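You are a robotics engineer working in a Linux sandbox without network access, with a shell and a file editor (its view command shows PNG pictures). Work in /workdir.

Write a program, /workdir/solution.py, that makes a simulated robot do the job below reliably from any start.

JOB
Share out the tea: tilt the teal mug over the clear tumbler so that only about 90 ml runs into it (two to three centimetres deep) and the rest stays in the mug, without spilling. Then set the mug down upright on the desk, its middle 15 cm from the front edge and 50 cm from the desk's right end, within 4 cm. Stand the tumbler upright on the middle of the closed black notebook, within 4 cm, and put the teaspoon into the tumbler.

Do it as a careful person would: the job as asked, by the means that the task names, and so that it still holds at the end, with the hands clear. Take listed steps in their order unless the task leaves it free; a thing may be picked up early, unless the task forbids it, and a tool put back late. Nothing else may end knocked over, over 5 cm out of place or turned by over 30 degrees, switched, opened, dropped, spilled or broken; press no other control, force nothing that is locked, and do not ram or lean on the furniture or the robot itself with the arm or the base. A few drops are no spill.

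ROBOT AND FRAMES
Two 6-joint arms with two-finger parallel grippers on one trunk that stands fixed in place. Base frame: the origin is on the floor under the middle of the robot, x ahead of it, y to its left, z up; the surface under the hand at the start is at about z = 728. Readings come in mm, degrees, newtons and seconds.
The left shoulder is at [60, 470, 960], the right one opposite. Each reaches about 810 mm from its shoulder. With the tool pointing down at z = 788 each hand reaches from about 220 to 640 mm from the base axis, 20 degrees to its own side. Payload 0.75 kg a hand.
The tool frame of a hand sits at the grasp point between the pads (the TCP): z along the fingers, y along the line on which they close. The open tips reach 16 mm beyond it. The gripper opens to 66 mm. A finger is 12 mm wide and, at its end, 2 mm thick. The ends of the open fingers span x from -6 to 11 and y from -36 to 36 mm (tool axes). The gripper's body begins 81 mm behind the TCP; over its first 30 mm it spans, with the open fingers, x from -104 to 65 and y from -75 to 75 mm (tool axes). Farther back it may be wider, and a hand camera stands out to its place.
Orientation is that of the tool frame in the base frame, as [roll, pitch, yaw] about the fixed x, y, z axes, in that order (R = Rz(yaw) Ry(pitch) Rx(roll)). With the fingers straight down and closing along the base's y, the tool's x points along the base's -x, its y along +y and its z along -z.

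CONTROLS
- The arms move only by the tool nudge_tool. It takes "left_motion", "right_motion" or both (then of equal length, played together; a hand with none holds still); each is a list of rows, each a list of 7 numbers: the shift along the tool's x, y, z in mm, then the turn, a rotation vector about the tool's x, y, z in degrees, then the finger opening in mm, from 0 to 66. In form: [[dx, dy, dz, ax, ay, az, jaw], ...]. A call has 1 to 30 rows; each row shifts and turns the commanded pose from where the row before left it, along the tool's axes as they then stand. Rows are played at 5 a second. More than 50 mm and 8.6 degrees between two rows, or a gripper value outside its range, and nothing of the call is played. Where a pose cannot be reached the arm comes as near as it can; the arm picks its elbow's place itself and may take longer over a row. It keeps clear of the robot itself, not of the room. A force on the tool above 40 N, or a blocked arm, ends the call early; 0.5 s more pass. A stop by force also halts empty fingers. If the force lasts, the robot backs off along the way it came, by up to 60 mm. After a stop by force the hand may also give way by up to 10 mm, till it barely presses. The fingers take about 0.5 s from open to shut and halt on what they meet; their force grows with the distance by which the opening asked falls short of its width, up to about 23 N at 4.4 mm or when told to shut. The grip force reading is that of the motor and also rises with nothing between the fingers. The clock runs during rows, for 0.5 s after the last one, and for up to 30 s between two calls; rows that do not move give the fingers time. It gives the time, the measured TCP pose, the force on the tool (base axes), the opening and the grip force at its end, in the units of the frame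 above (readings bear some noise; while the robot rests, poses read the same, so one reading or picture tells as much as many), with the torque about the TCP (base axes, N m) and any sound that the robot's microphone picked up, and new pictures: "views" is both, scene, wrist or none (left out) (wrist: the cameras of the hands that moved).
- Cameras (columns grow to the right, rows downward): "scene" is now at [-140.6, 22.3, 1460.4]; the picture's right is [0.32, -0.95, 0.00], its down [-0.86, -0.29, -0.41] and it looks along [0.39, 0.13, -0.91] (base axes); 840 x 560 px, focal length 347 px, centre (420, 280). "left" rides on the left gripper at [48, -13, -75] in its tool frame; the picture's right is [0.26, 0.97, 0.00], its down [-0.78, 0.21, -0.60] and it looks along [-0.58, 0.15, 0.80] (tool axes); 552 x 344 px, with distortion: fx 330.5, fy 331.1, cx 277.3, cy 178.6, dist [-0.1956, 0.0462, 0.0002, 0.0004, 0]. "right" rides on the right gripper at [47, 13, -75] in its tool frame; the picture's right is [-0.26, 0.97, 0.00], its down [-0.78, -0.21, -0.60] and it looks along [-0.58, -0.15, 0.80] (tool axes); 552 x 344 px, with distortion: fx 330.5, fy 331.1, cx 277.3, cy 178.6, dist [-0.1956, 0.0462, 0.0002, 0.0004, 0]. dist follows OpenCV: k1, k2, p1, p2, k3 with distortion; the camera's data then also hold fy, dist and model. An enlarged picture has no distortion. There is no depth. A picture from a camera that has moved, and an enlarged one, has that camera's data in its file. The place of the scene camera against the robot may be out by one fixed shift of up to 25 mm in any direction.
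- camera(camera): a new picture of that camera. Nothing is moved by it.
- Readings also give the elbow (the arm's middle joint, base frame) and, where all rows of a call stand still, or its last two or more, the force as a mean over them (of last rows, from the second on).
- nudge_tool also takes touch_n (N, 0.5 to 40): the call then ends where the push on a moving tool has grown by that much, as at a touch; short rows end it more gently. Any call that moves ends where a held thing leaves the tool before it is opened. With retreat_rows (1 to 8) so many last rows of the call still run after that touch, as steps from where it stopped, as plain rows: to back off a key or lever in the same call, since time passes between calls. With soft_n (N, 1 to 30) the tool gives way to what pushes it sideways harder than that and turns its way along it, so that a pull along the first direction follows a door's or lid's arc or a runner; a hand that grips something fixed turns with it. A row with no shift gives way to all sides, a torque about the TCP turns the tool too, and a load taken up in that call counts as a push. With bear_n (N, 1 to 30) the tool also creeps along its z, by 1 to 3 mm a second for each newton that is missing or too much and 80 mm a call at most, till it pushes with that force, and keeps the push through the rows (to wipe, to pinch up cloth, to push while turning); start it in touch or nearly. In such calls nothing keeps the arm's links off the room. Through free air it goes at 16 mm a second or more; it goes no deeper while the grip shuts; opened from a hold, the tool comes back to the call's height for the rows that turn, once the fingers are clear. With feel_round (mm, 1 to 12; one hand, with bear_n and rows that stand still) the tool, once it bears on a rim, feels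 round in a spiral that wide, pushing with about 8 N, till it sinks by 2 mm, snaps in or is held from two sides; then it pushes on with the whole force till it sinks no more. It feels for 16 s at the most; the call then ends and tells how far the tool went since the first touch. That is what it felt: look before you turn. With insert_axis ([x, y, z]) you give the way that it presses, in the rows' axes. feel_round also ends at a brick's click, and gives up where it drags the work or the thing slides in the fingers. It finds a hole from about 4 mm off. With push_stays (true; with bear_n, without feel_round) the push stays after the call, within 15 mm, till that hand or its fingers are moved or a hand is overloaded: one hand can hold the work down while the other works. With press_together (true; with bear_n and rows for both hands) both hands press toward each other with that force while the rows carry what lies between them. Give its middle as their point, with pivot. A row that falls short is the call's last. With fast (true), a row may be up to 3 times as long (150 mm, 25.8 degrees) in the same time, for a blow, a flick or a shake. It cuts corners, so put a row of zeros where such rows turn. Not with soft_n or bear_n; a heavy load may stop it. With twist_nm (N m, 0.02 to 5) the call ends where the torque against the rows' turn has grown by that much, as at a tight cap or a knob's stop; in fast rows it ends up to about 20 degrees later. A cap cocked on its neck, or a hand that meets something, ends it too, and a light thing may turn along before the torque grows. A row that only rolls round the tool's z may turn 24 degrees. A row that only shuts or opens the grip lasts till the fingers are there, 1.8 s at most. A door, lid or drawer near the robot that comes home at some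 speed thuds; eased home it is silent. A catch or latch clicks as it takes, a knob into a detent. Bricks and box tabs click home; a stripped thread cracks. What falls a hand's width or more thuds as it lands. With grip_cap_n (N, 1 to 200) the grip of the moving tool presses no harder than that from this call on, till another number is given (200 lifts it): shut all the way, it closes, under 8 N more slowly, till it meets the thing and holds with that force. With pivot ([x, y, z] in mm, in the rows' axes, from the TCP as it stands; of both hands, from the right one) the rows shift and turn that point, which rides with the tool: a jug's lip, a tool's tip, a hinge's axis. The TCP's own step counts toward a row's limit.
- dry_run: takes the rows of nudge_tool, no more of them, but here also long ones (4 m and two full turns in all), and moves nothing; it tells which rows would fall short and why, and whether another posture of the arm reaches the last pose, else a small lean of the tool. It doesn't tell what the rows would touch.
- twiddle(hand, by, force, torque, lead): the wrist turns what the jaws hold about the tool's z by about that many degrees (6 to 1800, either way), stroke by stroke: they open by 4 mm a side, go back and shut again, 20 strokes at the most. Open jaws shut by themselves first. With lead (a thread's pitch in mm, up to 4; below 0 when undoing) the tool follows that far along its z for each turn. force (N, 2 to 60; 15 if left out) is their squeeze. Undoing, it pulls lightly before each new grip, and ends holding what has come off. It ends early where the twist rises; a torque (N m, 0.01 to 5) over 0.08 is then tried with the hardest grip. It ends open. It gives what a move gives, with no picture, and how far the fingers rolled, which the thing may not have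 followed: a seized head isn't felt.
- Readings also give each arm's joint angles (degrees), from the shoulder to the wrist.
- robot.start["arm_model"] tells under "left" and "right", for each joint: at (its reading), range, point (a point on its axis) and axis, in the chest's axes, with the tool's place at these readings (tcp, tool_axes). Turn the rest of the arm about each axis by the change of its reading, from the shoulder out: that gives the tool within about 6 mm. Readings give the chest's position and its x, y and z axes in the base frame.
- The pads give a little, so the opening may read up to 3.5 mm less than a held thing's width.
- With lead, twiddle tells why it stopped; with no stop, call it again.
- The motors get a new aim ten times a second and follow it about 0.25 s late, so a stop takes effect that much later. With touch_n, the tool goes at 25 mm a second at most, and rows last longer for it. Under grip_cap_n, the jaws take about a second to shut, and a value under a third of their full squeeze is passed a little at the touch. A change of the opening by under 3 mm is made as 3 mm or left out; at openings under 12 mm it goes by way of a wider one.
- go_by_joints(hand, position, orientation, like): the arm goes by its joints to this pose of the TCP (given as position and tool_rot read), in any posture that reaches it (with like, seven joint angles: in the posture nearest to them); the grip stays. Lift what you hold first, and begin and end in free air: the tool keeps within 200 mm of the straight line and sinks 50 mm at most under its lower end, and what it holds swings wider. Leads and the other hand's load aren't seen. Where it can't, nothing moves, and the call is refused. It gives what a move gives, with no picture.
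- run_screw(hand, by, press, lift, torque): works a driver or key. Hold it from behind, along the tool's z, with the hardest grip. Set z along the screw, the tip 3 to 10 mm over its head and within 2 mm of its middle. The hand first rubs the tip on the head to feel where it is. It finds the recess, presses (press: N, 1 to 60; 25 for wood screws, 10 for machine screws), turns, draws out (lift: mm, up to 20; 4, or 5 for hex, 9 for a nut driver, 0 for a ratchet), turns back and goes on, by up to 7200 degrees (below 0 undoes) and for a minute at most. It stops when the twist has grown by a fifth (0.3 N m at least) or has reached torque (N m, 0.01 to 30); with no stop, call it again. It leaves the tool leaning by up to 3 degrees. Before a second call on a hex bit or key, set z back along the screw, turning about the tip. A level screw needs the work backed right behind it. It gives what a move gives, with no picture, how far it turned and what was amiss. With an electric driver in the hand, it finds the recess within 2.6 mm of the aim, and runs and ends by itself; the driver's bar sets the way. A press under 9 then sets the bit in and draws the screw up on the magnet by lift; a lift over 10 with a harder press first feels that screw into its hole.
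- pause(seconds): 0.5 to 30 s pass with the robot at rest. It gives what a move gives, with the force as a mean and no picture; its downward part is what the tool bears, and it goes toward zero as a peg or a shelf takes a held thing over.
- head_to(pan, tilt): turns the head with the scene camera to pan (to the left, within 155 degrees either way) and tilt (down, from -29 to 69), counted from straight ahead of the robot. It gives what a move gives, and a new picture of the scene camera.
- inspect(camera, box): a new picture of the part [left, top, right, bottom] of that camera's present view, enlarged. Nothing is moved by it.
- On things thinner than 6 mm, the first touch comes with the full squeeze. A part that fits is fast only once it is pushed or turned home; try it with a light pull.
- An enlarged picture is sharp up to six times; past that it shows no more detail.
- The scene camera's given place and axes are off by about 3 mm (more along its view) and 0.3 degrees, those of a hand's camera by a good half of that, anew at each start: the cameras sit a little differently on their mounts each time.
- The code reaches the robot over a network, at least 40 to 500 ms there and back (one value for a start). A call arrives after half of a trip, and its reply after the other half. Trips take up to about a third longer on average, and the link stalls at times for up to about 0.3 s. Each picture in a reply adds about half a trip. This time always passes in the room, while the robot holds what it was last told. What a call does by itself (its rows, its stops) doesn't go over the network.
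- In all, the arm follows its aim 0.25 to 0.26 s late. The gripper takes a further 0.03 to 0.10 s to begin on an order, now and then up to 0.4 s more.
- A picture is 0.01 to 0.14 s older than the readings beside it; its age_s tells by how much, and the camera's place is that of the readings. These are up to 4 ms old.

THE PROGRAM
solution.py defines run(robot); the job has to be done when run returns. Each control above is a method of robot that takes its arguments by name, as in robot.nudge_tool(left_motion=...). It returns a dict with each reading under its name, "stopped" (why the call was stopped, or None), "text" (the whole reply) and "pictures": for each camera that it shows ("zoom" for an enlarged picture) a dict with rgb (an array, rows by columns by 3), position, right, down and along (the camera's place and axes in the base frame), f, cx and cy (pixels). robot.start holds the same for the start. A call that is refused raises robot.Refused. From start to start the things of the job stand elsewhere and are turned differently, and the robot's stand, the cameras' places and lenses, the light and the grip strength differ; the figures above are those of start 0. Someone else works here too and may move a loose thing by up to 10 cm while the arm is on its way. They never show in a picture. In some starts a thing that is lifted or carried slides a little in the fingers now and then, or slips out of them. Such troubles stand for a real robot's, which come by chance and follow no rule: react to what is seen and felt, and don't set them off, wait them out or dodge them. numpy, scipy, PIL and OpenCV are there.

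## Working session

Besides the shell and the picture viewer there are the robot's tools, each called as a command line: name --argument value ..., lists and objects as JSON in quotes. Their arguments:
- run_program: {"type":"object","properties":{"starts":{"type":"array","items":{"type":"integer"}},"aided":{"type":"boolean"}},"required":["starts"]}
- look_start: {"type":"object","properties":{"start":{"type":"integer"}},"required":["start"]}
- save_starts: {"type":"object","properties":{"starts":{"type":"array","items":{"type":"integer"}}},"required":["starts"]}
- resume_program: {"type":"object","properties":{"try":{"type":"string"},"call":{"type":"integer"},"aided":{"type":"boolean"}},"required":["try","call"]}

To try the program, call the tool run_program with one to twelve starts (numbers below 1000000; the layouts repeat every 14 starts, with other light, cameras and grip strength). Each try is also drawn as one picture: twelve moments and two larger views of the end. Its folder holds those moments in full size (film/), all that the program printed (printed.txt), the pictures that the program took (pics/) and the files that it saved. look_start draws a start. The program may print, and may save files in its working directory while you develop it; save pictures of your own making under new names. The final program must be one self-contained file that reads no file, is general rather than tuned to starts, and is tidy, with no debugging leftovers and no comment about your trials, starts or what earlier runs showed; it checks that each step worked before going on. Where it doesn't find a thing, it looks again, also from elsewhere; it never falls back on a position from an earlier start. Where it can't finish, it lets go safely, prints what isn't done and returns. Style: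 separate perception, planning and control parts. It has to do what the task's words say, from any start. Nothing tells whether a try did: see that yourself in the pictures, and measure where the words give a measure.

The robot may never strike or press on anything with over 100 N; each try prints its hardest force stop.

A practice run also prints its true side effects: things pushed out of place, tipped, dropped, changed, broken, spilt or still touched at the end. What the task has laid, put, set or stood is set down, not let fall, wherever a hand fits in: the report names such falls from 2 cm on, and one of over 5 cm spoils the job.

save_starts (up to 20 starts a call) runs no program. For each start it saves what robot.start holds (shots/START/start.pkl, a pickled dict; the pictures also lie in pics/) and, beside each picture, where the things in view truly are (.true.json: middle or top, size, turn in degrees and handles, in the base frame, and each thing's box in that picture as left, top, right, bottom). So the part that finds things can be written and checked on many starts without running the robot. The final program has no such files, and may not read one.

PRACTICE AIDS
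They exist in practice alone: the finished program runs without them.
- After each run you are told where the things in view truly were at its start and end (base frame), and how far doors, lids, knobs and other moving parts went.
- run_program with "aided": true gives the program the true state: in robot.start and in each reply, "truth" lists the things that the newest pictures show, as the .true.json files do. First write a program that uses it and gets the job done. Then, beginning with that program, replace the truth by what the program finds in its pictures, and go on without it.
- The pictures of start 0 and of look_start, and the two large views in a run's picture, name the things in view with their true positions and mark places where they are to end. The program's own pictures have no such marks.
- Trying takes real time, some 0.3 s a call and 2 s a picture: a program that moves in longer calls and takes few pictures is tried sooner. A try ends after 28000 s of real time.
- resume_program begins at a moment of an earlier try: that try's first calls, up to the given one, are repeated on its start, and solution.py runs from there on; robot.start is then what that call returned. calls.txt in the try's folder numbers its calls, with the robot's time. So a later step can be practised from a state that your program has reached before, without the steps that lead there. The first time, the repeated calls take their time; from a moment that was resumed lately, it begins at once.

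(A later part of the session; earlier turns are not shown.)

```bash
cd /workdir; cat runs/013_start0/log.txt | tail -80; ls runs/013_start0 runs/013_start0/pics
```

```text
  [65] r n=3 at [ 289.8 -105.5  811.8] err [-0.  -1.  -0.1] w=4.2 t=115
  [66] r n=7 at [ 289.2 -108.   864.3] err [-0.6 -2.5 -5.5] w=4.2 t=117
  [67] find_rim: rim[ 285.2 -144.2  877. ] tilt 6.4@85 hNone q=0.59 pic=67
  grip [37.6  0.  -8.6] [  4.1  15.3 -55.1] drift [ 1.1 -4.3  5.6]
  [68] r n=21 at [279.1 -55.4 868.4] err [-0.8  1.1  2.1] w=4.2 t=122
  [69] r n=21 at [315.6 -27.5 867.8] err [-1.  -0.6  0.5] w=4.2 t=127
  [70] r n=21 at [389.4  40.5 866.5] err [ 0.9 -0.4 -1.6] w=4.2 t=132
  [71] find_notebook: [369.9  73.5 741. ] yaw 59 q=0.69 m=0.69 pic=71
  [72] find_rim: rim[371.4  72.7 873.7] tilt 1.7@-112 hNone q=0.47 pic=72
  grip [37.   0.  -6.5] [  4.9  13.7 -55.4] drift [ 1.1 -4.3  5.6]
stand [72] mug[339.0, -274.0, 775.0]/-138.0/0 tum[375.0, 79.0, 830.0]/171.0/9 not[371.0, 76.0, 734.0]/149.0/0 tea[320.0, 323.0, 735.0]/-180.0/0
  [73] r n=5 at [388.3  35.6 845.4] err [-1.  -1.5  0.6] w=4.2 t=134
  [74] r n=2 at [388.9  35.7 842.2] err [0.5 0.1 1.9] w=4.2 t=135
  [75] r n=2 at [388.9  35.8 839.1] err [0.5 0.2 2.8] w=4.2 t=136
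  [76] r n=2 at [388.3  34.8 833.6] err [-0.1 -0.8  1.3] w=4.2 t=138
  [77] r n=2 at [388.7  34.4 830. ] err [ 0.3 -1.2  1.7] w=4.2 t=139
  [78] r n=2 at [389.   34.3 828.8] err [ 0.6 -1.3  4.5] w=4.2 t=140
  [79] r n=2 at [390.6  34.8 827.6] err [ 2.2 -0.8  7.3] w=4.2 t=141
  [80] r n=3 at [390.9  34.5 827.2] err [ 2.5 -1.1  6.9] w=40.0 t=144
  [81] r n=8 at [391.2  35.4 887.3] err [ 0.3  0.9 -4.9] w=40.0 t=146
  [82] r n=5 at [391.   34.9 921.1] err [-0.2 -0.5  3.1] w=40.0 t=148
  [83] r n=20 at [ 441.3 -133.  1011.8] err [-0.   1.2  3. ] w=40.0 t=152
  [84] r n=20 at [ 398.3 -303.5 1058.2] err [-1.8 -0.6  3.2] w=40.0 t=157
  [85] r n=20 at [ 292.  -420.8 1051.5] err [-0.6 -0.2  2.4] w=40.0 t=162
put_spoon [85] mug[339.0, -274.0, 775.0]/-138.0/0 tum[378.0, 71.0, 787.0]/169.0/0 not[371.0, 76.0, 734.0]/149.0/0 tea[320.0, 323.0, 735.0]/-180.0/0
  [86] find_tumbler: rim[376.7  70.  831.7] tilt 0.0@0 hNone q=0.61 pic=86
  [87] find_spoon: [322.1 321.2 727.3] yaw 180 q=0.92 m=0.83 pic=87
  [87] plan_spoon: left face 180 lean -10 q=0.00
take_spoon [87] mug[339.0, -274.0, 775.0]/-138.0/0 tum[378.0, 71.0, 787.0]/169.0/0 not[371.0, 76.0, 734.0]/149.0/0 tea[320.0, 323.0, 735.0]/-180.0/0
  [88] l n=28 at [382.9 431.9 944.6] err [ 1.  -5.5 -1.2] w=66.0 t=178
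  [89] l n=28 at [396.  316.3 811.8] err [-0.6 -4.7  3.1] w=66.0 t=185
  [90] find_spoon: [324.9 327.8 721.4] yaw 177 q=0.80 m=0.85 pic=90
  [91] l n=10 at [362.3 325.6 768. ] err [-0.3 -0.4 -0.2] w=49.9 t=188
  [92] find_spoon: [323.7 324.9 723.6] yaw 177 q=0.81 m=0.86 pic=92
  [93] l n=5 at [360.2 323.4 747.6] err [-1.3  0.6  0.2] w=32.0 t=190
  [94] l n=2 at [359.1 323.3 744.5] err [-1.4 -0.2  1.5] w=32.5 t=191
  [95] l n=2 at [359.2 323.3 744.4] err [-1.3 -0.2  5.4] w=32.8 t=192
  [96] l n=2 at [359.4 323.2 744.3] err [-1.1 -0.3  9.3] w=33.0 t=193
STOPPED stopped in row 1 (left hand): the force on the tool passed its limit at 52 N (the readings are from after the stop); the commanded pose is now the measured one | clock: 194.8
left_position: [361.0, 323.3, 744.5]
left_tool_rot: [179.7, 10.4, -2.3]
left_force: [-1.3, -5.1, 9.1]
left_mean force: [-18.26, 11.07, 31.08]
left_torque: [-0.05, -0.15, 0.09]
left_width: 26.0
left_grasp_force: 0.1
left_joint angles: [23.6, 29.9, 0.0, 116.4, 5.8, 43.4, -163.3]
left_elbo
  [98] l n=3 at [361.  323.3 744.5] err [ 0.5 -0.2  9.5] w=26.0 t=195
MISHAP in take_spoon the left arm stopped: stopped in row 1 (left hand): the force on the tool passed its limit at 52 N (the readings are from after the stop); the commanded pose is now the measured one
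MISHAP in put_spoon the left arm stopped: stopped in row 1 (left hand): the force on the tool passed its limit at 52 N (the readings are from after the stop); the commanded pose is now the measured one
Traceback (most recent call last):
  File "/workdir/dev/tracer.py", line 67, in run
    try: sol.run(Spy(robot))
         ~~~~~~~^^^^^^^^^^^^
  File "/workdir/dev/sol.py", line 1356, in run
    step()
    ~~~~^^
  File "/workdir/dev/tracer.py", line 42, in g
    try: r=f(s,*a,**k)
           ~^^^^^^^^^^
  File "/workdir/dev/sol.py", line 1335, in put_spoon
    self.take_spoon(spoon, required(plan_spoon(spoon, self.tumbler, self.room(), 130), "no hand reaches the teaspoon"))
    ~~~~~~~~~~~~~~~^^^^^^^^^^^^^^^^^^^^^^^^^^^^^^^^^^^^^^^^^^^^^^^^^^^^^^^^^^^^^^^^^^^^^^^^^^^^^^^^^^^^^^^^^^^^^^^^^^^^
  File "/workdir/dev/tracer.py", line 42, in g
    try: r=f(s,*a,**k)
           ~^^^^^^^^^^
  File "/workdir/dev/sol.py", line 1325, in take_spoon
    arm.set_fingers(0.0, pressing=True)
    ~~~~~~~~~~~~~~~^^^^^^^^^^^^^^^^^^^^
  File "/workdir/dev/sol.py", line 1009, in set_fingers
    self.follow([self.wanted] * 3, pressing)
    ~~~~~~~~~~~^^^^^^^^^^^^^^^^^^^^^^^^^^^^^
  File "/workdir/dev/tracer.py", line 33, in follow
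    try: fl(s,P,*a,**k)
         ~~^^^^^^^^^^^^
  File "/workdir/dev/sol.py", line 964, in follow
    raise Mishap(f"the {self.side} arm stopped: {reply['stopped']}")
sol.Mishap: the left arm stopped: stopped in row 1 (left hand): the force on the tool passed its limit at 52 N (the readings are from after the stop); the commanded pose is now the measured one

runs/013_start0:
calls.txt
film
film.png
log.txt
pics
printed.txt
solution.py
trace.pkl

runs/013_start0/pics:
000_left.json
000_left.png
000_right.json
000_right.png
000_scene.json
000_scene.png
004_scene.json
004_scene.png
005_zoom.json
005_zoom.png
006_zoom.json
006_zoom.png
007_zoom.json
007_zoom.png
008_scene.json
008_scene.png
009_scene.json
009_scene.png
014_right.json
014_right.png
015_zoom.json
015_zoom.png
020_zoom.json
020_zoom.png
021_zoom.json
021_zoom.png
022_zoom.json
022_zoom.png
023_zoom.json
023_zoom.png
024_zoom.json
024_zoom.png
027_right.json
027_right.png
029_right.json
029_right.png
031_right.json
031_right.png
036_right.json
036_right.png
038_zoom.json
038_zoom.png
040_right.json
040_right.png
041_zoom.json
041_zoom.png
044_zoom.json
044_zoom.png
047_zoom.json
047_zoom.png
051_zoom.json
051_zoom.png
054_right.json
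054_right.png
056_zoom.json
056_zoom.png
072_zoom.json
072_zoom.png
073_zoom.json
073_zoom.png
076_right.json
076_right.png
078_right.json
078_right.png
080_right.json
080_right.png
084_right.json
084_right.png
090_zoom.json
090_zoom.png
091_right.json
091_right.png
108_zoom.json
108_zoom.png
109_zoom.json
109_zoom.png
113_left.json
113_left.png
116_left.json
116_left.png
121_left.json
121_left.png
```

```bash
cd /workdir/dev/src; cat a_head.py b_view.py c_things.py
```

```text
"""Share out the tea: pour 90 ml from the mug into the tumbler, set the mug down at its
place, stand the tumbler on the notebook and put the teaspoon into it.

Lengths are in millimetres, angles in degrees, volumes in millilitres, places in the base frame.
"""
from collections import namedtuple
from functools import cached_property
from itertools import product

import cv2
import numpy as np
from scipy.spatial.transform import Rotation

# The job
SHARE = 90.0
MUG_FROM_FRONT, MUG_FROM_END = 150.0, 500.0

# The desk and the black platform that carries the arms
DESK = 728.0
PLATFORM_TOP, PLATFORM_UNDERSIDE, PLATFORM_FRONT, PLATFORM_SIDE = 833.0, 785.0, 179.0, 600.0

# The things
MUG_HEIGHT, MUG_RADIUS, MUG_BORE, MUG_DEPTH, HANDLE_REACH = 96.0, 38.4, 34.3, 87.0, 77.0
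TUMBLER_HEIGHT, TUMBLER_RADIUS, TUMBLER_BORE, TUMBLER_FLOOR = 90.7, 38.6, 33.3, 13.0
NOTEBOOK_LENGTH, NOTEBOOK_WIDTH, NOTEBOOK_THICKNESS = 210.0, 155.0, 13.0
SPOON_LENGTH = 140.0


# ======================================================================================
# Geometry
# ======================================================================================

UP = np.array([0.0, 0.0, 1.0])
Pose = namedtuple("Pose", "position axes")


def unit(v):
    v = np.asarray(v, float)
    return v / np.linalg.norm(v, axis=-1, keepdims=True)


def heading(degrees):
    """Level unit vector(s) at an angle from the base's x."""
    a = np.radians(degrees)
    return np.stack([np.cos(a), np.sin(a), np.zeros_like(a)], -1)


def bearing(v):
    return float(np.degrees(np.arctan2(v[1], v[0])))


def wrap(degrees):
    return (degrees + 180.0) % 360.0 - 180.0


def turn(vector):
    """Rotation matrix of a rotation vector."""
    return Rotation.from_rotvec(vector, degrees=True).as_matrix()


def turn_vector(matrix):
    return Rotation.from_matrix(matrix).as_rotvec(degrees=True)


def turn_onto(a, b):
    """The least rotation that takes unit vector a to b."""
    normal = np.cross(a, b)
    return turn(unit(normal + 1e-12) * np.degrees(np.arctan2(np.linalg.norm(normal), a @ b)))


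def tilt_of(axis):
    return float(np.degrees(np.arccos(np.clip(axis[2], -1, 1))))


def at_height(point, z):
    return np.array([point[0], point[1], z], float)


def gap(a, b):
    """Level distance between two points."""
    return float(np.hypot(a[0] - b[0], a[1] - b[1]))


def circle(centre, axis, radius, count=90):
    """Points of a circle and their outward directions."""
    outward = heading(np.linspace(0, 360, count, endpoint=False)) @ turn_onto(UP, axis).T
    return centre + radius * outward, outward


# ======================================================================================
# Perception: pictures and outline fitting
# ======================================================================================

class View:
    """One picture with the pose and lens of its camera."""

    def __init__(self, picture, shift=(0, 0, 0)):
        self.rgb = picture["rgb"].astype(np.float32)
        self.height, self.width = self.rgb.shape[:2]
        self.position = np.asarray(picture["position"], float) + shift
        self.axes = np.array([picture["right"], picture["down"], picture["along"]], float)
        self.focal = np.array([picture["f"], picture.get("fy", picture["f"])])
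        self.centre = np.array([picture["cx"], picture["cy"]]) - 0.5
        self.k1, self.k2 = picture["dist"][:2] if "dist" in picture else (0.0, 0.0)

    def project(self, points):
        local = (points - self.position) @ self.axes.T
        flat = local[..., :2] / np.maximum(local[..., 2:], 1e-3)
        r2 = np.minimum((flat ** 2).sum(-1, keepdims=True), 2.0)
        return flat * (1 + self.k1 * r2 + self.k2 * r2 ** 2) * self.focal + self.centre

    def on_plane(self, pixels, z):
        """Where the rays of these pixels meet the level plane at height z."""
        flat = bent = (np.asarray(pixels, float) - self.centre) / self.focal
        for _ in range(8):
            r2 = (flat ** 2).sum(-1, keepdims=True)
            flat = bent / (1 + self.k1 * r2 + self.k2 * r2 ** 2)
        ray = flat @ self.axes[:2] + self.axes[2]
        return self.position + ray * (z - self.position[2]) / ray[..., 2:]

    def scale(self, points):
        """Pixels per millimetre at these points."""
        return self.focal[0] / ((points - self.position) @ self.axes[2])

    def shows(self, pixels, margin=1):
        return ((pixels >= margin) & (pixels <= [self.width - 1 - margin, self.height - 1 - margin])).all(-1)

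    def behind_platform(self, points):
        """Which of these points the platform hides."""
        reach = (PLATFORM_TOP - self.position[2]) / np.minimum(points[..., 2:] - self.position[2], -1e-3)
        crossing = self.position + reach * (points - self.position)
        return (points[..., 2] < PLATFORM_UNDERSIDE) & (crossing[..., 0] < PLATFORM_FRONT + 6) & (np.abs(crossing[..., 1]) < PLATFORM_SIDE + 6)

    def top_view(self, image, centre, size, step, angle=0.0):
        """An image resampled on a level grid (rows along the angle): values, what is seen, points."""
        rows, columns = (np.arange(-half, half + 1) * step for half in (int(s / 2 / step) for s in size))
        points = centre + rows[:, None, None] * heading(angle) + columns[None, :, None] * heading(angle + 90)
        blur = 0.4 * step * abs(self.scale(centre))
        pixels = self.project(points)
        values = sample(cv2.GaussianBlur(image, (0, 0), min(blur, 4.0)) if blur > 0.5 else image, pixels)
        return values, self.shows(pixels) & ~self.behind_platform(points), points

    @cached_property
    def _smooth(self):
        return np.moveaxis(cv2.GaussianBlur(self.rgb, (0, 0), 0.7), -1, 0)

    @cached_property
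    def red(self):
        return np.log(self._smooth[0] + 15)

    @cached_property
    def light(self):
        return np.log(self._smooth.sum(0) + 30)

    @cached_property
    def teal(self):
        r, g, b = self._smooth
        return 3 * ((g + b) / 2 - r) / (r + g + b + 30)

    @cached_property
    def warmth(self):
        """High on wood, low on metal and on anything grey or black."""
        r, _, b = self._smooth
        return (r - b) / (r + b + 40)


def sample(image, pixels):
    pixels = np.clip(pixels, -1e4, 1e4).astype(np.float32)
    if pixels.ndim == 2:
        return sample(image, pixels[None])[0]
    return cv2.remap(image, pixels[..., 0], pixels[..., 1], cv2.INTER_LINEAR, borderMode=cv2.BORDER_REPLICATE)


def ramp(values, low, high):
    return np.clip((values - low) / (high - low), 0, 1)


def correlate(values, template):
    """The mean of the values under a template, at every place."""
    template = (template / template.sum()).astype(np.float32)
    return cv2.filter2D(values.astype(np.float32), -1, template, borderType=cv2.BORDER_CONSTANT)


# A stretch of a thing's outline. The image falls outward across it or, where ridge gives a
# half width, is darkest on it. It lies pad beyond the points, as the edge of a rounded body does.
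Contour = namedtuple("Contour", "points outward image ridge pad", defaults=(0.0, 0.0))
Fit = namedtuple("Fit", "params quality")


def contour_pixels(view, contour):
    """Pixels of a contour and its outward normals in the picture."""
    pixels = view.project(contour.points)
    along = unit(np.gradient(pixels, axis=0) + 1e-9)
    normals = np.stack([along[:, 1], -along[:, 0]], 1)
    away = view.project(contour.points + contour.outward) - pixels
    normals *= np.where((normals * away).sum(1, keepdims=True) < 0, -1, 1)
    return pixels + normals * contour.pad * view.scale(contour.points)[:, None], normals


def search_edges(view, contour, reach):
    """For each contour point, the best edge or ridge along its normal."""
    pixels, normals = contour_pixels(view, contour)
    scale = float(np.clip(np.median(view.scale(contour.points)), 0.1, 8))
    span = max(2, round(2 * contour.ridge * scale)) if contour.ridge else 3
    count = int(2 * max(reach * scale, 2.0)) + span
    offsets = np.arange(-count, count + 1) / 2
    places = pixels[:, None] + offsets[None, :, None] * normals[:, None]
    profile = cv2.GaussianBlur(sample(contour.image, places), (0, 0), 1.2, sigmaY=0.01)
    inner, middle, outer = profile[:, :-2 * span], profile[:, span:-span], profile[:, 2 * span:]
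    response = np.minimum(inner, outer) - middle if contour.ridge else inner - outer
    places, offsets = places[:, span:-span], offsets[span:-span]
    response = response * view.shows(places, 3)
    best = (response * (1 - 0.5 * (offsets / offsets[-1]) ** 2)).argmax(1)
    strength = response[np.arange(len(best)), best]
    near = np.abs(np.arange(len(offsets)) - best[:, None]) <= span
    weight = (np.maximum(response - 0.6 * strength[:, None], 0) + 1e-9) * near
    found = (weight * offsets).sum(1) / weight.sum(1)
    usable = view.shows(pixels, 3) & ~view.behind_platform(contour.points)
    return pixels + found[:, None] * normals, normals, strength, usable


def fit_outline(view, outline, start, spread, reaches, contrast=0.12):
    """Moves a model's outline onto the picture's edges, seeking as far as each reach in turn.

    outline(params) gives the contours, and spread how far each parameter may be from its start.
    The quality is the share of the outline in view that ends on an edge.
    """
    start, spread = np.asarray(start, float), np.asarray(spread, float)
    params = start.copy()
    for reach in reaches:
        contours = outline(params)
        found, normals, strength, usable = map(np.concatenate, zip(*(search_edges(view, c, reach) for c in contours)))
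        weight = ramp(strength, contrast, 2 * contrast) * usable
        scale = abs(float(np.median(view.scale(contours[0].points))))
        noise = max(0.5, 0.2 * reach * scale)

        def misses(p):
            return ((np.concatenate([contour_pixels(view, c)[0] for c in outline(p)]) - found) * normals).sum(1)

        miss, change = misses(params), np.zeros(len(params))
        slope = np.stack([(misses(params + nudge) - miss) / 0.01 for nudge in 0.01 * np.eye(len(params))], 1)
        for _ in range(10):
            trust = weight / (noise ** 2 + (miss + slope @ change) ** 2)
            change = -np.linalg.solve(slope.T @ (trust[:, None] * slope) + np.diag(spread ** -2.0),
                                      slope.T @ (trust * miss) + (params - start) / spread ** 2)
        params = params + change
    agree = (np.abs(misses(params)) < max(1.5, 0.8 * scale)) & (weight > 0.3)
    return Fit(params, agree.sum() / max(usable.sum(), 0.5 * len(usable)))


def best_fit(fits):
    return max(fits, key=lambda fit: fit.quality)


# ======================================================================================
# Perception: the things
# ======================================================================================

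Vessel = namedtuple("Vessel", "rim axis handle", defaults=(UP, None))
Flat = namedtuple("Flat", "centre yaw")
Edge = namedtuple("Edge", "point outward")


def camera_shift(view, guess=(0, 0, 0), spread=(25, 25, 25)):
    """How far the head camera lies from its given place, by the edges of the robot's platform."""
    def outline(shift):
        front = np.linspace([PLATFORM_FRONT, -520, PLATFORM_TOP], [PLATFORM_FRONT, 520, PLATFORM_TOP], 60)
        contours = [Contour(front - shift, heading(0), -view.red)]
        for sign in (-1, 1):
            side = np.linspace([-160, sign * PLATFORM_SIDE, PLATFORM_TOP], [160, sign * PLATFORM_SIDE, PLATFORM_TOP], 50)
            contours.append(Contour(side - shift, heading(90 * sign), -view.red))
        return contours

    fit = fit_outline(view, outline, guess, spread, [45, 25, 12, 6, 3], contrast=0.2)
    return fit.params if fit.quality > 0.4 else None


def mug_outline(view, rim, axis):
    """The white rim, the two sides and the rounded foot of the mug."""
    toward = view.position - rim
    above = toward @ axis
    toward = toward - above * axis
    nearness = min(MUG_RADIUS / np.linalg.norm(toward), 0.99)
    toward = unit(toward)
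    across = np.cross(axis, toward)
    contours = [Contour(*circle(rim - 0.3 * axis, axis, MUG_RADIUS - 0.4), view.red)]
    for sign in (-1, 1):
        outward = nearness * toward + sign * np.sqrt(1 - nearness ** 2) * across
        side = rim + MUG_RADIUS * outward - np.linspace(8, MUG_HEIGHT - 10, 25)[:, None] * axis
        contours.append(Contour(side, outward, view.teal))
    arc = np.linspace(-1, 1, 40)
    arc = arc * np.arccos(nearness) if above > -MUG_HEIGHT else np.pi + arc * np.arccos(-nearness)
    outward = np.cos(arc)[:, None] * toward + np.sin(arc)[:, None] * across
    rounding = 8.0
    foot = rim - (MUG_HEIGHT - rounding) * axis + (MUG_RADIUS - rounding) * outward
    return contours + [Contour(foot, outward - axis, view.teal, pad=rounding)]


def teal_blobs(view, z):
    """Places at height z of the mug-sized teal patches in the picture, the likeliest first."""
    r, g, b = np.moveaxis(view.rgb, -1, 0)
    mask = (view.teal > 0.25) & (g > 0.75 * b) & (b > 0.6 * g) & (g > 40)
    _, _, stats, centres = cv2.connectedComponentsWithStats(mask.astype(np.uint8))
    places = view.on_plane(centres[1:], z)
    areas = stats[1:, cv2.CC_STAT_AREA] / view.scale(places) ** 2
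    return [places[i] for i in np.argsort(-areas) if 1200 < areas[i] < 20000 and np.linalg.norm(places[i, :2]) < 1000]


def find_mug(view, near):
    """The mug standing on the desk near a place."""
    rim = at_height(near, DESK + MUG_HEIGHT)
    fit = best_fit(fit_outline(view, lambda p: mug_outline(view, p, UP), rim + offset, [20, 20, 1], [20, 12, 8, 4, 2, 2])
                   for offset in ([0, 0, 0], [15, 0, 0], [-15, 0, 0]))
    if fit.quality < 0.55:
        return None
    rim = at_height(fit.params, rim[2])
    return Vessel(rim, UP, handle_bearing(view, rim))


def find_held_mug(view, guess):
    """The mug in the air, near a guess of its pose."""
    sway = turn_onto(UP, guess.axis)

    def pose(p):
        return guess.rim + p[:3], turn(sway @ [p[3], p[4], 0]) @ guess.axis

    fit = best_fit(fit_outline(view, lambda p: mug_outline(view, *pose(p)), [*offset, 0, 0, 0], [20, 20, 15, 8, 8],
                               [15, 12, 8, 4, 2, 2]) for offset in ((0, 0), (15, 0), (-15, 0), (0, 15), (0, -15)))
    return Vessel(*pose(fit.params)) if fit.quality > 0.45 else None


def handle_bearing(view, rim):
    """The way the handle points, from the teal that shows beside the mug's body."""
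    body = np.zeros(view.teal.shape, np.uint8)
    ends = [circle(rim + z * UP, UP, MUG_RADIUS + 2)[0] for z in (1, 6 - MUG_HEIGHT)]
    cv2.fillConvexPoly(body, cv2.convexHull(view.project(np.concatenate(ends)).round().astype(np.int32)), 1)
    evidence = ((view.teal > 0.12) - np.float32(0.4)) * (body == 0)
    evidence = cv2.GaussianBlur(evidence, (0, 0), 2 * view.scale(rim))
    arc = np.radians(np.linspace(-80, 80, 40))
    radii, drops = MUG_RADIUS + (HANDLE_REACH - 5 - MUG_RADIUS) * np.cos(arc), 44 + 30 * np.sin(arc)
    bearings = np.arange(-180, 180, 3.0)
    handles = rim + radii[None, :, None] * heading(bearings)[:, None] - drops[None, :, None] * UP
    return float(bearings[sample(evidence, view.project(handles)).sum(1).argmax()])


def glass_rim(view, rim, axis):
    return [Contour(*circle(rim, axis, TUMBLER_RADIUS), view.light, ridge=2.0)]


def white_rim(view, rim, axis):
    return [Contour(*circle(rim, axis, MUG_RADIUS), view.red)]


def tea_below_rim(view, rim, bore, drops):
    """How far below a rim the tea stands, from where it meets the far wall."""
    outward = heading(bearing(rim - view.position) + np.linspace(-35, 35, 30))
    fit = best_fit(fit_outline(view, lambda p: [Contour(rim - p[0] * UP + bore * outward, outward, -view.light)],
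                               [drop], [20], [6, 3, 2], contrast=0.15) for drop in drops)
    return float(fit.params[0]) if fit.quality > 0.6 else None


def tea_in_mug(view, mug):
    rim = fit_outline(view, lambda p: mug_outline(view, p, UP), mug.rim, [10, 10, 10], [3, 2, 2]).params
    drop = tea_below_rim(view, rim, MUG_BORE, range(20, 80, 10))
    return None if drop is None else np.pi * MUG_BORE ** 2 * (MUG_DEPTH - drop) / 1000


def tea_in_tumbler(view, tumbler):
    drop = tea_below_rim(view, tumbler.rim, TUMBLER_BORE, range(30, 80, 8))
    return None if drop is None else np.pi * TUMBLER_BORE ** 2 * (TUMBLER_HEIGHT - TUMBLER_FLOOR - drop) / 1000


def dark_rings(view, centre, size):
    """Places around a centre where a thin dark ring of the tumbler's size shows, the best first."""
    margin = int(TUMBLER_RADIUS) + 5
    light, seen, points = view.top_view(view.light, centre, np.add(size, 2 * margin), 1.0)
    light = np.where(seen, light, np.nan)
    rows, columns = np.subtract(light.shape, 2 * margin)

    def shifted(offset):
        row, column = margin + offset[:2].round().astype(int)
        return light[row:row + rows, column:column + columns]

    score = np.zeros((rows, columns), np.float32)
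    for outward in heading(np.arange(0, 360, 6)):
        inner, middle, outer = (shifted(outward * (TUMBLER_RADIUS + d)) for d in (-3, 0, 3))
        score += np.nan_to_num(np.clip(np.minimum(inner, outer) - middle, -0.03, 0.15))
    places = []
    for _ in range(3):
        row, column = np.unravel_index(score.argmax(), score.shape)
        places.append(points[margin + row, margin + column])
        cv2.circle(score, (int(column), int(row)), 8, -9, -1)
    return places


def find_tumbler(view, near, size, floor=DESK):
    """The tumbler standing at the height of a floor, within an area around a place."""
    rim = at_height(near, floor + TUMBLER_HEIGHT)
    fit = best_fit(fit_outline(view, lambda p: glass_rim(view, p, UP), place, [10, 10, 1], [3, 2, 2], contrast=0.06)
                   for place in dark_rings(view, rim, size))
    return Vessel(at_height(fit.params, rim[2])) if fit.quality > 0.45 else None


def find_rim(view, guess, outline, reach):
    """A vessel's rim as a hand's camera sees it, within reach of a guess."""
    sway = turn_onto(UP, guess.axis)

    def pose(p):
        return guess.rim + p[:3], turn(sway @ [p[3], p[4], 0]) @ guess.axis

    steps = np.arange(-(reach // 10), reach // 10 + 1) * 10
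    fit = best_fit(fit_outline(view, lambda p: outline(view, *pose(p)), [*sway @ [a, b, 0], 0, 0], [15, 15, 10, 3, 3],
                               [8, 4, 2, 2], contrast=0.08) for a, b in product(steps, steps))
    return Vessel(*pose(fit.params), guess.handle) if fit.quality > 0.3 else None


def template_grid(half, step, yaw):
    """Coordinates along and across a thing with this yaw, for the cells of a template."""
    x, y = np.meshgrid(*[np.arange(-int(half / step), int(half / step) + 1) * step] * 2, indexing="ij")
    c, s, _ = heading(yaw)
    return c * x + s * y, c * y - s * x


def best_match(scorer, yaws, points):
    """Score, place and yaw of the best cell that a scorer gives over all yaws."""
    matches = []
    for yaw in yaws:
        score = scorer(yaw)
        matches.append((float(score.max()), points[np.unravel_index(score.argmax(), score.shape)], float(yaw)))
    return max(matches, key=lambda match: match[0])


def find_notebook(view, near, size):
    """The black notebook, within an area around a place."""
    top, step = DESK + NOTEBOOK_THICKNESS, 4.0
    rgb, seen, points = view.top_view(view.rgb, at_height(near, top), np.add(size, 280), step)
    brightness = rgb.max(-1)
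    dark = (1 - 2 * ramp(brightness / np.median(brightness[seen]), 0.45, 0.7)) * seen

    def scorer(yaw):
        along, across = template_grid(160, step, yaw)
        beyond = np.maximum(np.abs(along) - NOTEBOOK_LENGTH / 2, np.abs(across) - NOTEBOOK_WIDTH / 2)
        return np.minimum(correlate(dark, beyond < -2), correlate(-dark, (beyond > 4) & (beyond < 20)) + 0.2)

    score, centre, yaw = best_match(scorer, range(0, 180, 4), points)

    def outline(p):
        contours = []
        for quarter in range(4):
            depth, width = (NOTEBOOK_LENGTH, NOTEBOOK_WIDTH)[::-1 if quarter % 2 else 1]
            outward, along = heading(p[2] + 90 * quarter), heading(p[2] + 90 * quarter + 90)
            side = at_height(p, top) + outward * depth / 2 + np.linspace(-0.45, 0.45, 30)[:, None] * width * along
            contours.append(Contour(side, outward, -view.red))
        return contours

    fit = fit_outline(view, outline, [*centre[:2], yaw], [8, 8, 4], [12, 8, 6])
    return Flat(at_height(fit.params, top), fit.params[2]) if score > 0.5 else None


def spoon_shape(along):
    """Half width and height of the spoon at distances from its middle toward the bowl."""
    handle = np.interp(along, [-70, -67, -62, -45, 0, 18, 26], [0, 3.5, 4.5, 4.3, 2.8, 2.2, 3.5], left=-9, right=-9)
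    bowl = 14.3 * np.sqrt(np.maximum(1 - ((along - 47) / 23) ** 2, 0))
    height = np.interp(along, [-70, -50, -20, 10, 25, 70], [2, 3, 8, 13, 11, 8])
    return np.where(along > SPOON_LENGTH / 2, -9, np.where(along > 24, np.maximum(bowl, handle), handle)), height


def find_spoon(view, near, size, yaws=range(0, 360, 5), leeway=1.0):
    """The teaspoon on the desk, within an area around a place; its yaw points to the bowl."""
    step = 1.5
    warmth, seen, points = view.top_view(view.warmth, at_height(near, near[2] + 7), np.add(size, 170), step)
    wood = np.percentile(warmth[seen], 70)
    metal = ramp(1 - warmth / wood, 0.15, 0.55)
    metal, bare = metal * seen, (1 - metal) * seen

    def scorer(yaw):
        along, across = template_grid(86, step, yaw)
        beside = np.abs(across) - spoon_shape(along)[0]
        score = 1.0
        for part in (along < 22, along > 26):
            margins = [correlate(bare, part & (beside > 4) & (beside < 11) & (sign * across > 0)) for sign in (-1, 1)]
            score = score * np.maximum(correlate(metal, part & (beside < 0.5)) + np.minimum(*margins) - 1, 0)
        return np.sqrt(score)

    score, centre, yaw = best_match(scorer, yaws, points)

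    def outline(p):
        along = np.r_[np.linspace(-69, 22, 40), 47 - 22.8 * np.cos(np.linspace(0.3, np.pi, 30))]
        half_width, height = spoon_shape(along)
        spine = p[:3] + along[:, None] * heading(p[3]) + height[:, None] * UP
        sides = [spine + half_width[:, None] * heading(p[3] + side) for side in (-90, 90)]
        return [Contour(points, points - spine, -view.warmth) for points in sides]

    fit = fit_outline(view, outline, [*centre[:2], near[2], yaw], [6, 6, leeway, 4], [5, 3, 2, 2], contrast=0.1 * wood)
    return Flat(fit.params[:3], fit.params[3]) if score > 0.3 and fit.quality > 0.4 else None


def bare_wood(view, near, size, step):
    """The desk top around a place, seen from above: its colours and where it is bare."""
    rgb, seen, _ = view.top_view(view.rgb, at_height(near, DESK), size, step)
    warmth = (rgb[..., 0] - rgb[..., 2]) / (rgb[..., 0] + rgb[..., 2] + 40)
    wood = seen & (warmth > 0.6 * np.percentile(warmth[seen], 80))
    return rgb, cv2.erode(wood.astype(np.uint8), np.ones((9, 9))) > 0


def wood_grain(view, near):
    """The bearing of the desk's grain, which runs along it, taken toward the robot's right."""
    rgb, wood = bare_wood(view, near, (400, 700), 1.5)
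    dx, dy = np.gradient(cv2.GaussianBlur(np.log(rgb.sum(-1) + 30), (0, 0), 1.5))
    slopes = (dx + 1j * dy)[wood]
    return float(np.degrees(np.angle((slopes ** 2 / (np.abs(slopes) ** 2 + 1e-5)).sum())) / 2 - 90)


def edge_lengths(view, centre, size, outward, desk_colour, beyond):
    """For lines square to a bearing: over how many millimetres each has the desk on its inside only."""
    step, band = 2.0, 5
    rgb, seen, points = view.top_view(view.rgb, centre, size, step, outward)
    colour = np.log(rgb + 12) - np.log(desk_colour + 12)
    unlit = cv2.dilate((~seen | (rgb.max(-1) < 0.38 * desk_colour[0])).astype(np.uint8), np.ones((band, 1))) > 0
    tint = np.linalg.norm(colour - colour.mean(-1, keepdims=True), axis=-1)
    desk = ramp(tint, 0.24, 0.14) * ramp(colour.mean(-1), -0.45, -0.25) * ~unlit
    desk = ramp(cv2.blur(desk, (7, band)), 0.5, 0.9)
    colour, lasting = cv2.blur(colour, (3, band)), 1.0
    for rows in range(band + 1, band + 2 + int(beyond / step), band):
        change = ramp(np.linalg.norm(colour - np.roll(colour, -rows, 0), axis=-1), 0.15, 0.4)
        lasting = np.minimum(lasting, change * (1 - 0.8 * np.roll(desk, -rows, 0)))
    lengths = step * (desk * lasting * ~np.roll(unlit, -band - 1, 0)).sum(1)
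    return lengths[:-rows], points[:-rows, points.shape[1] // 2] + (band + 1) / 2 * step * heading(outward)


def find_edge(view, inside, centre, size, outward, beyond):
    """The desk's edge that faces about this bearing: the first clear one in an area around a centre."""
    rgb, wood = bare_wood(view, inside, (250, 400), 2.0)
    if wood.sum() < 300:
        return None
    scans = [(*edge_lengths(view, at_height(centre, DESK), size, outward + swing, np.median(rgb[wood], 0), beyond), outward + swing)
             for swing in range(-6, 7)]
    longest = max(lengths.max() for lengths, _, _ in scans)
    if longest < 70:
        return None
    lines = [(lengths[i], i, points[i], angle) for lengths, points, angle in scans for i in np.flatnonzero(lengths > 0.55 * longest)]
    first = min(line[1] for line in lines)
    _, _, point, angle = max((line for line in lines if line[1] < first + 20), key=lambda line: line[0])
    return Edge(point, angle)


def aim_by_landmark(view, pivot, seen_at, true_place):
    """Turns a hand's camera about the wrist so that a landmark shows at its true place."""
    correction = turn_onto(unit(seen_at - pivot), unit(true_place - pivot))
    view.position = true_place + correction @ (view.position - seen_at)
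    view.axes = view.axes @ correction.T
```

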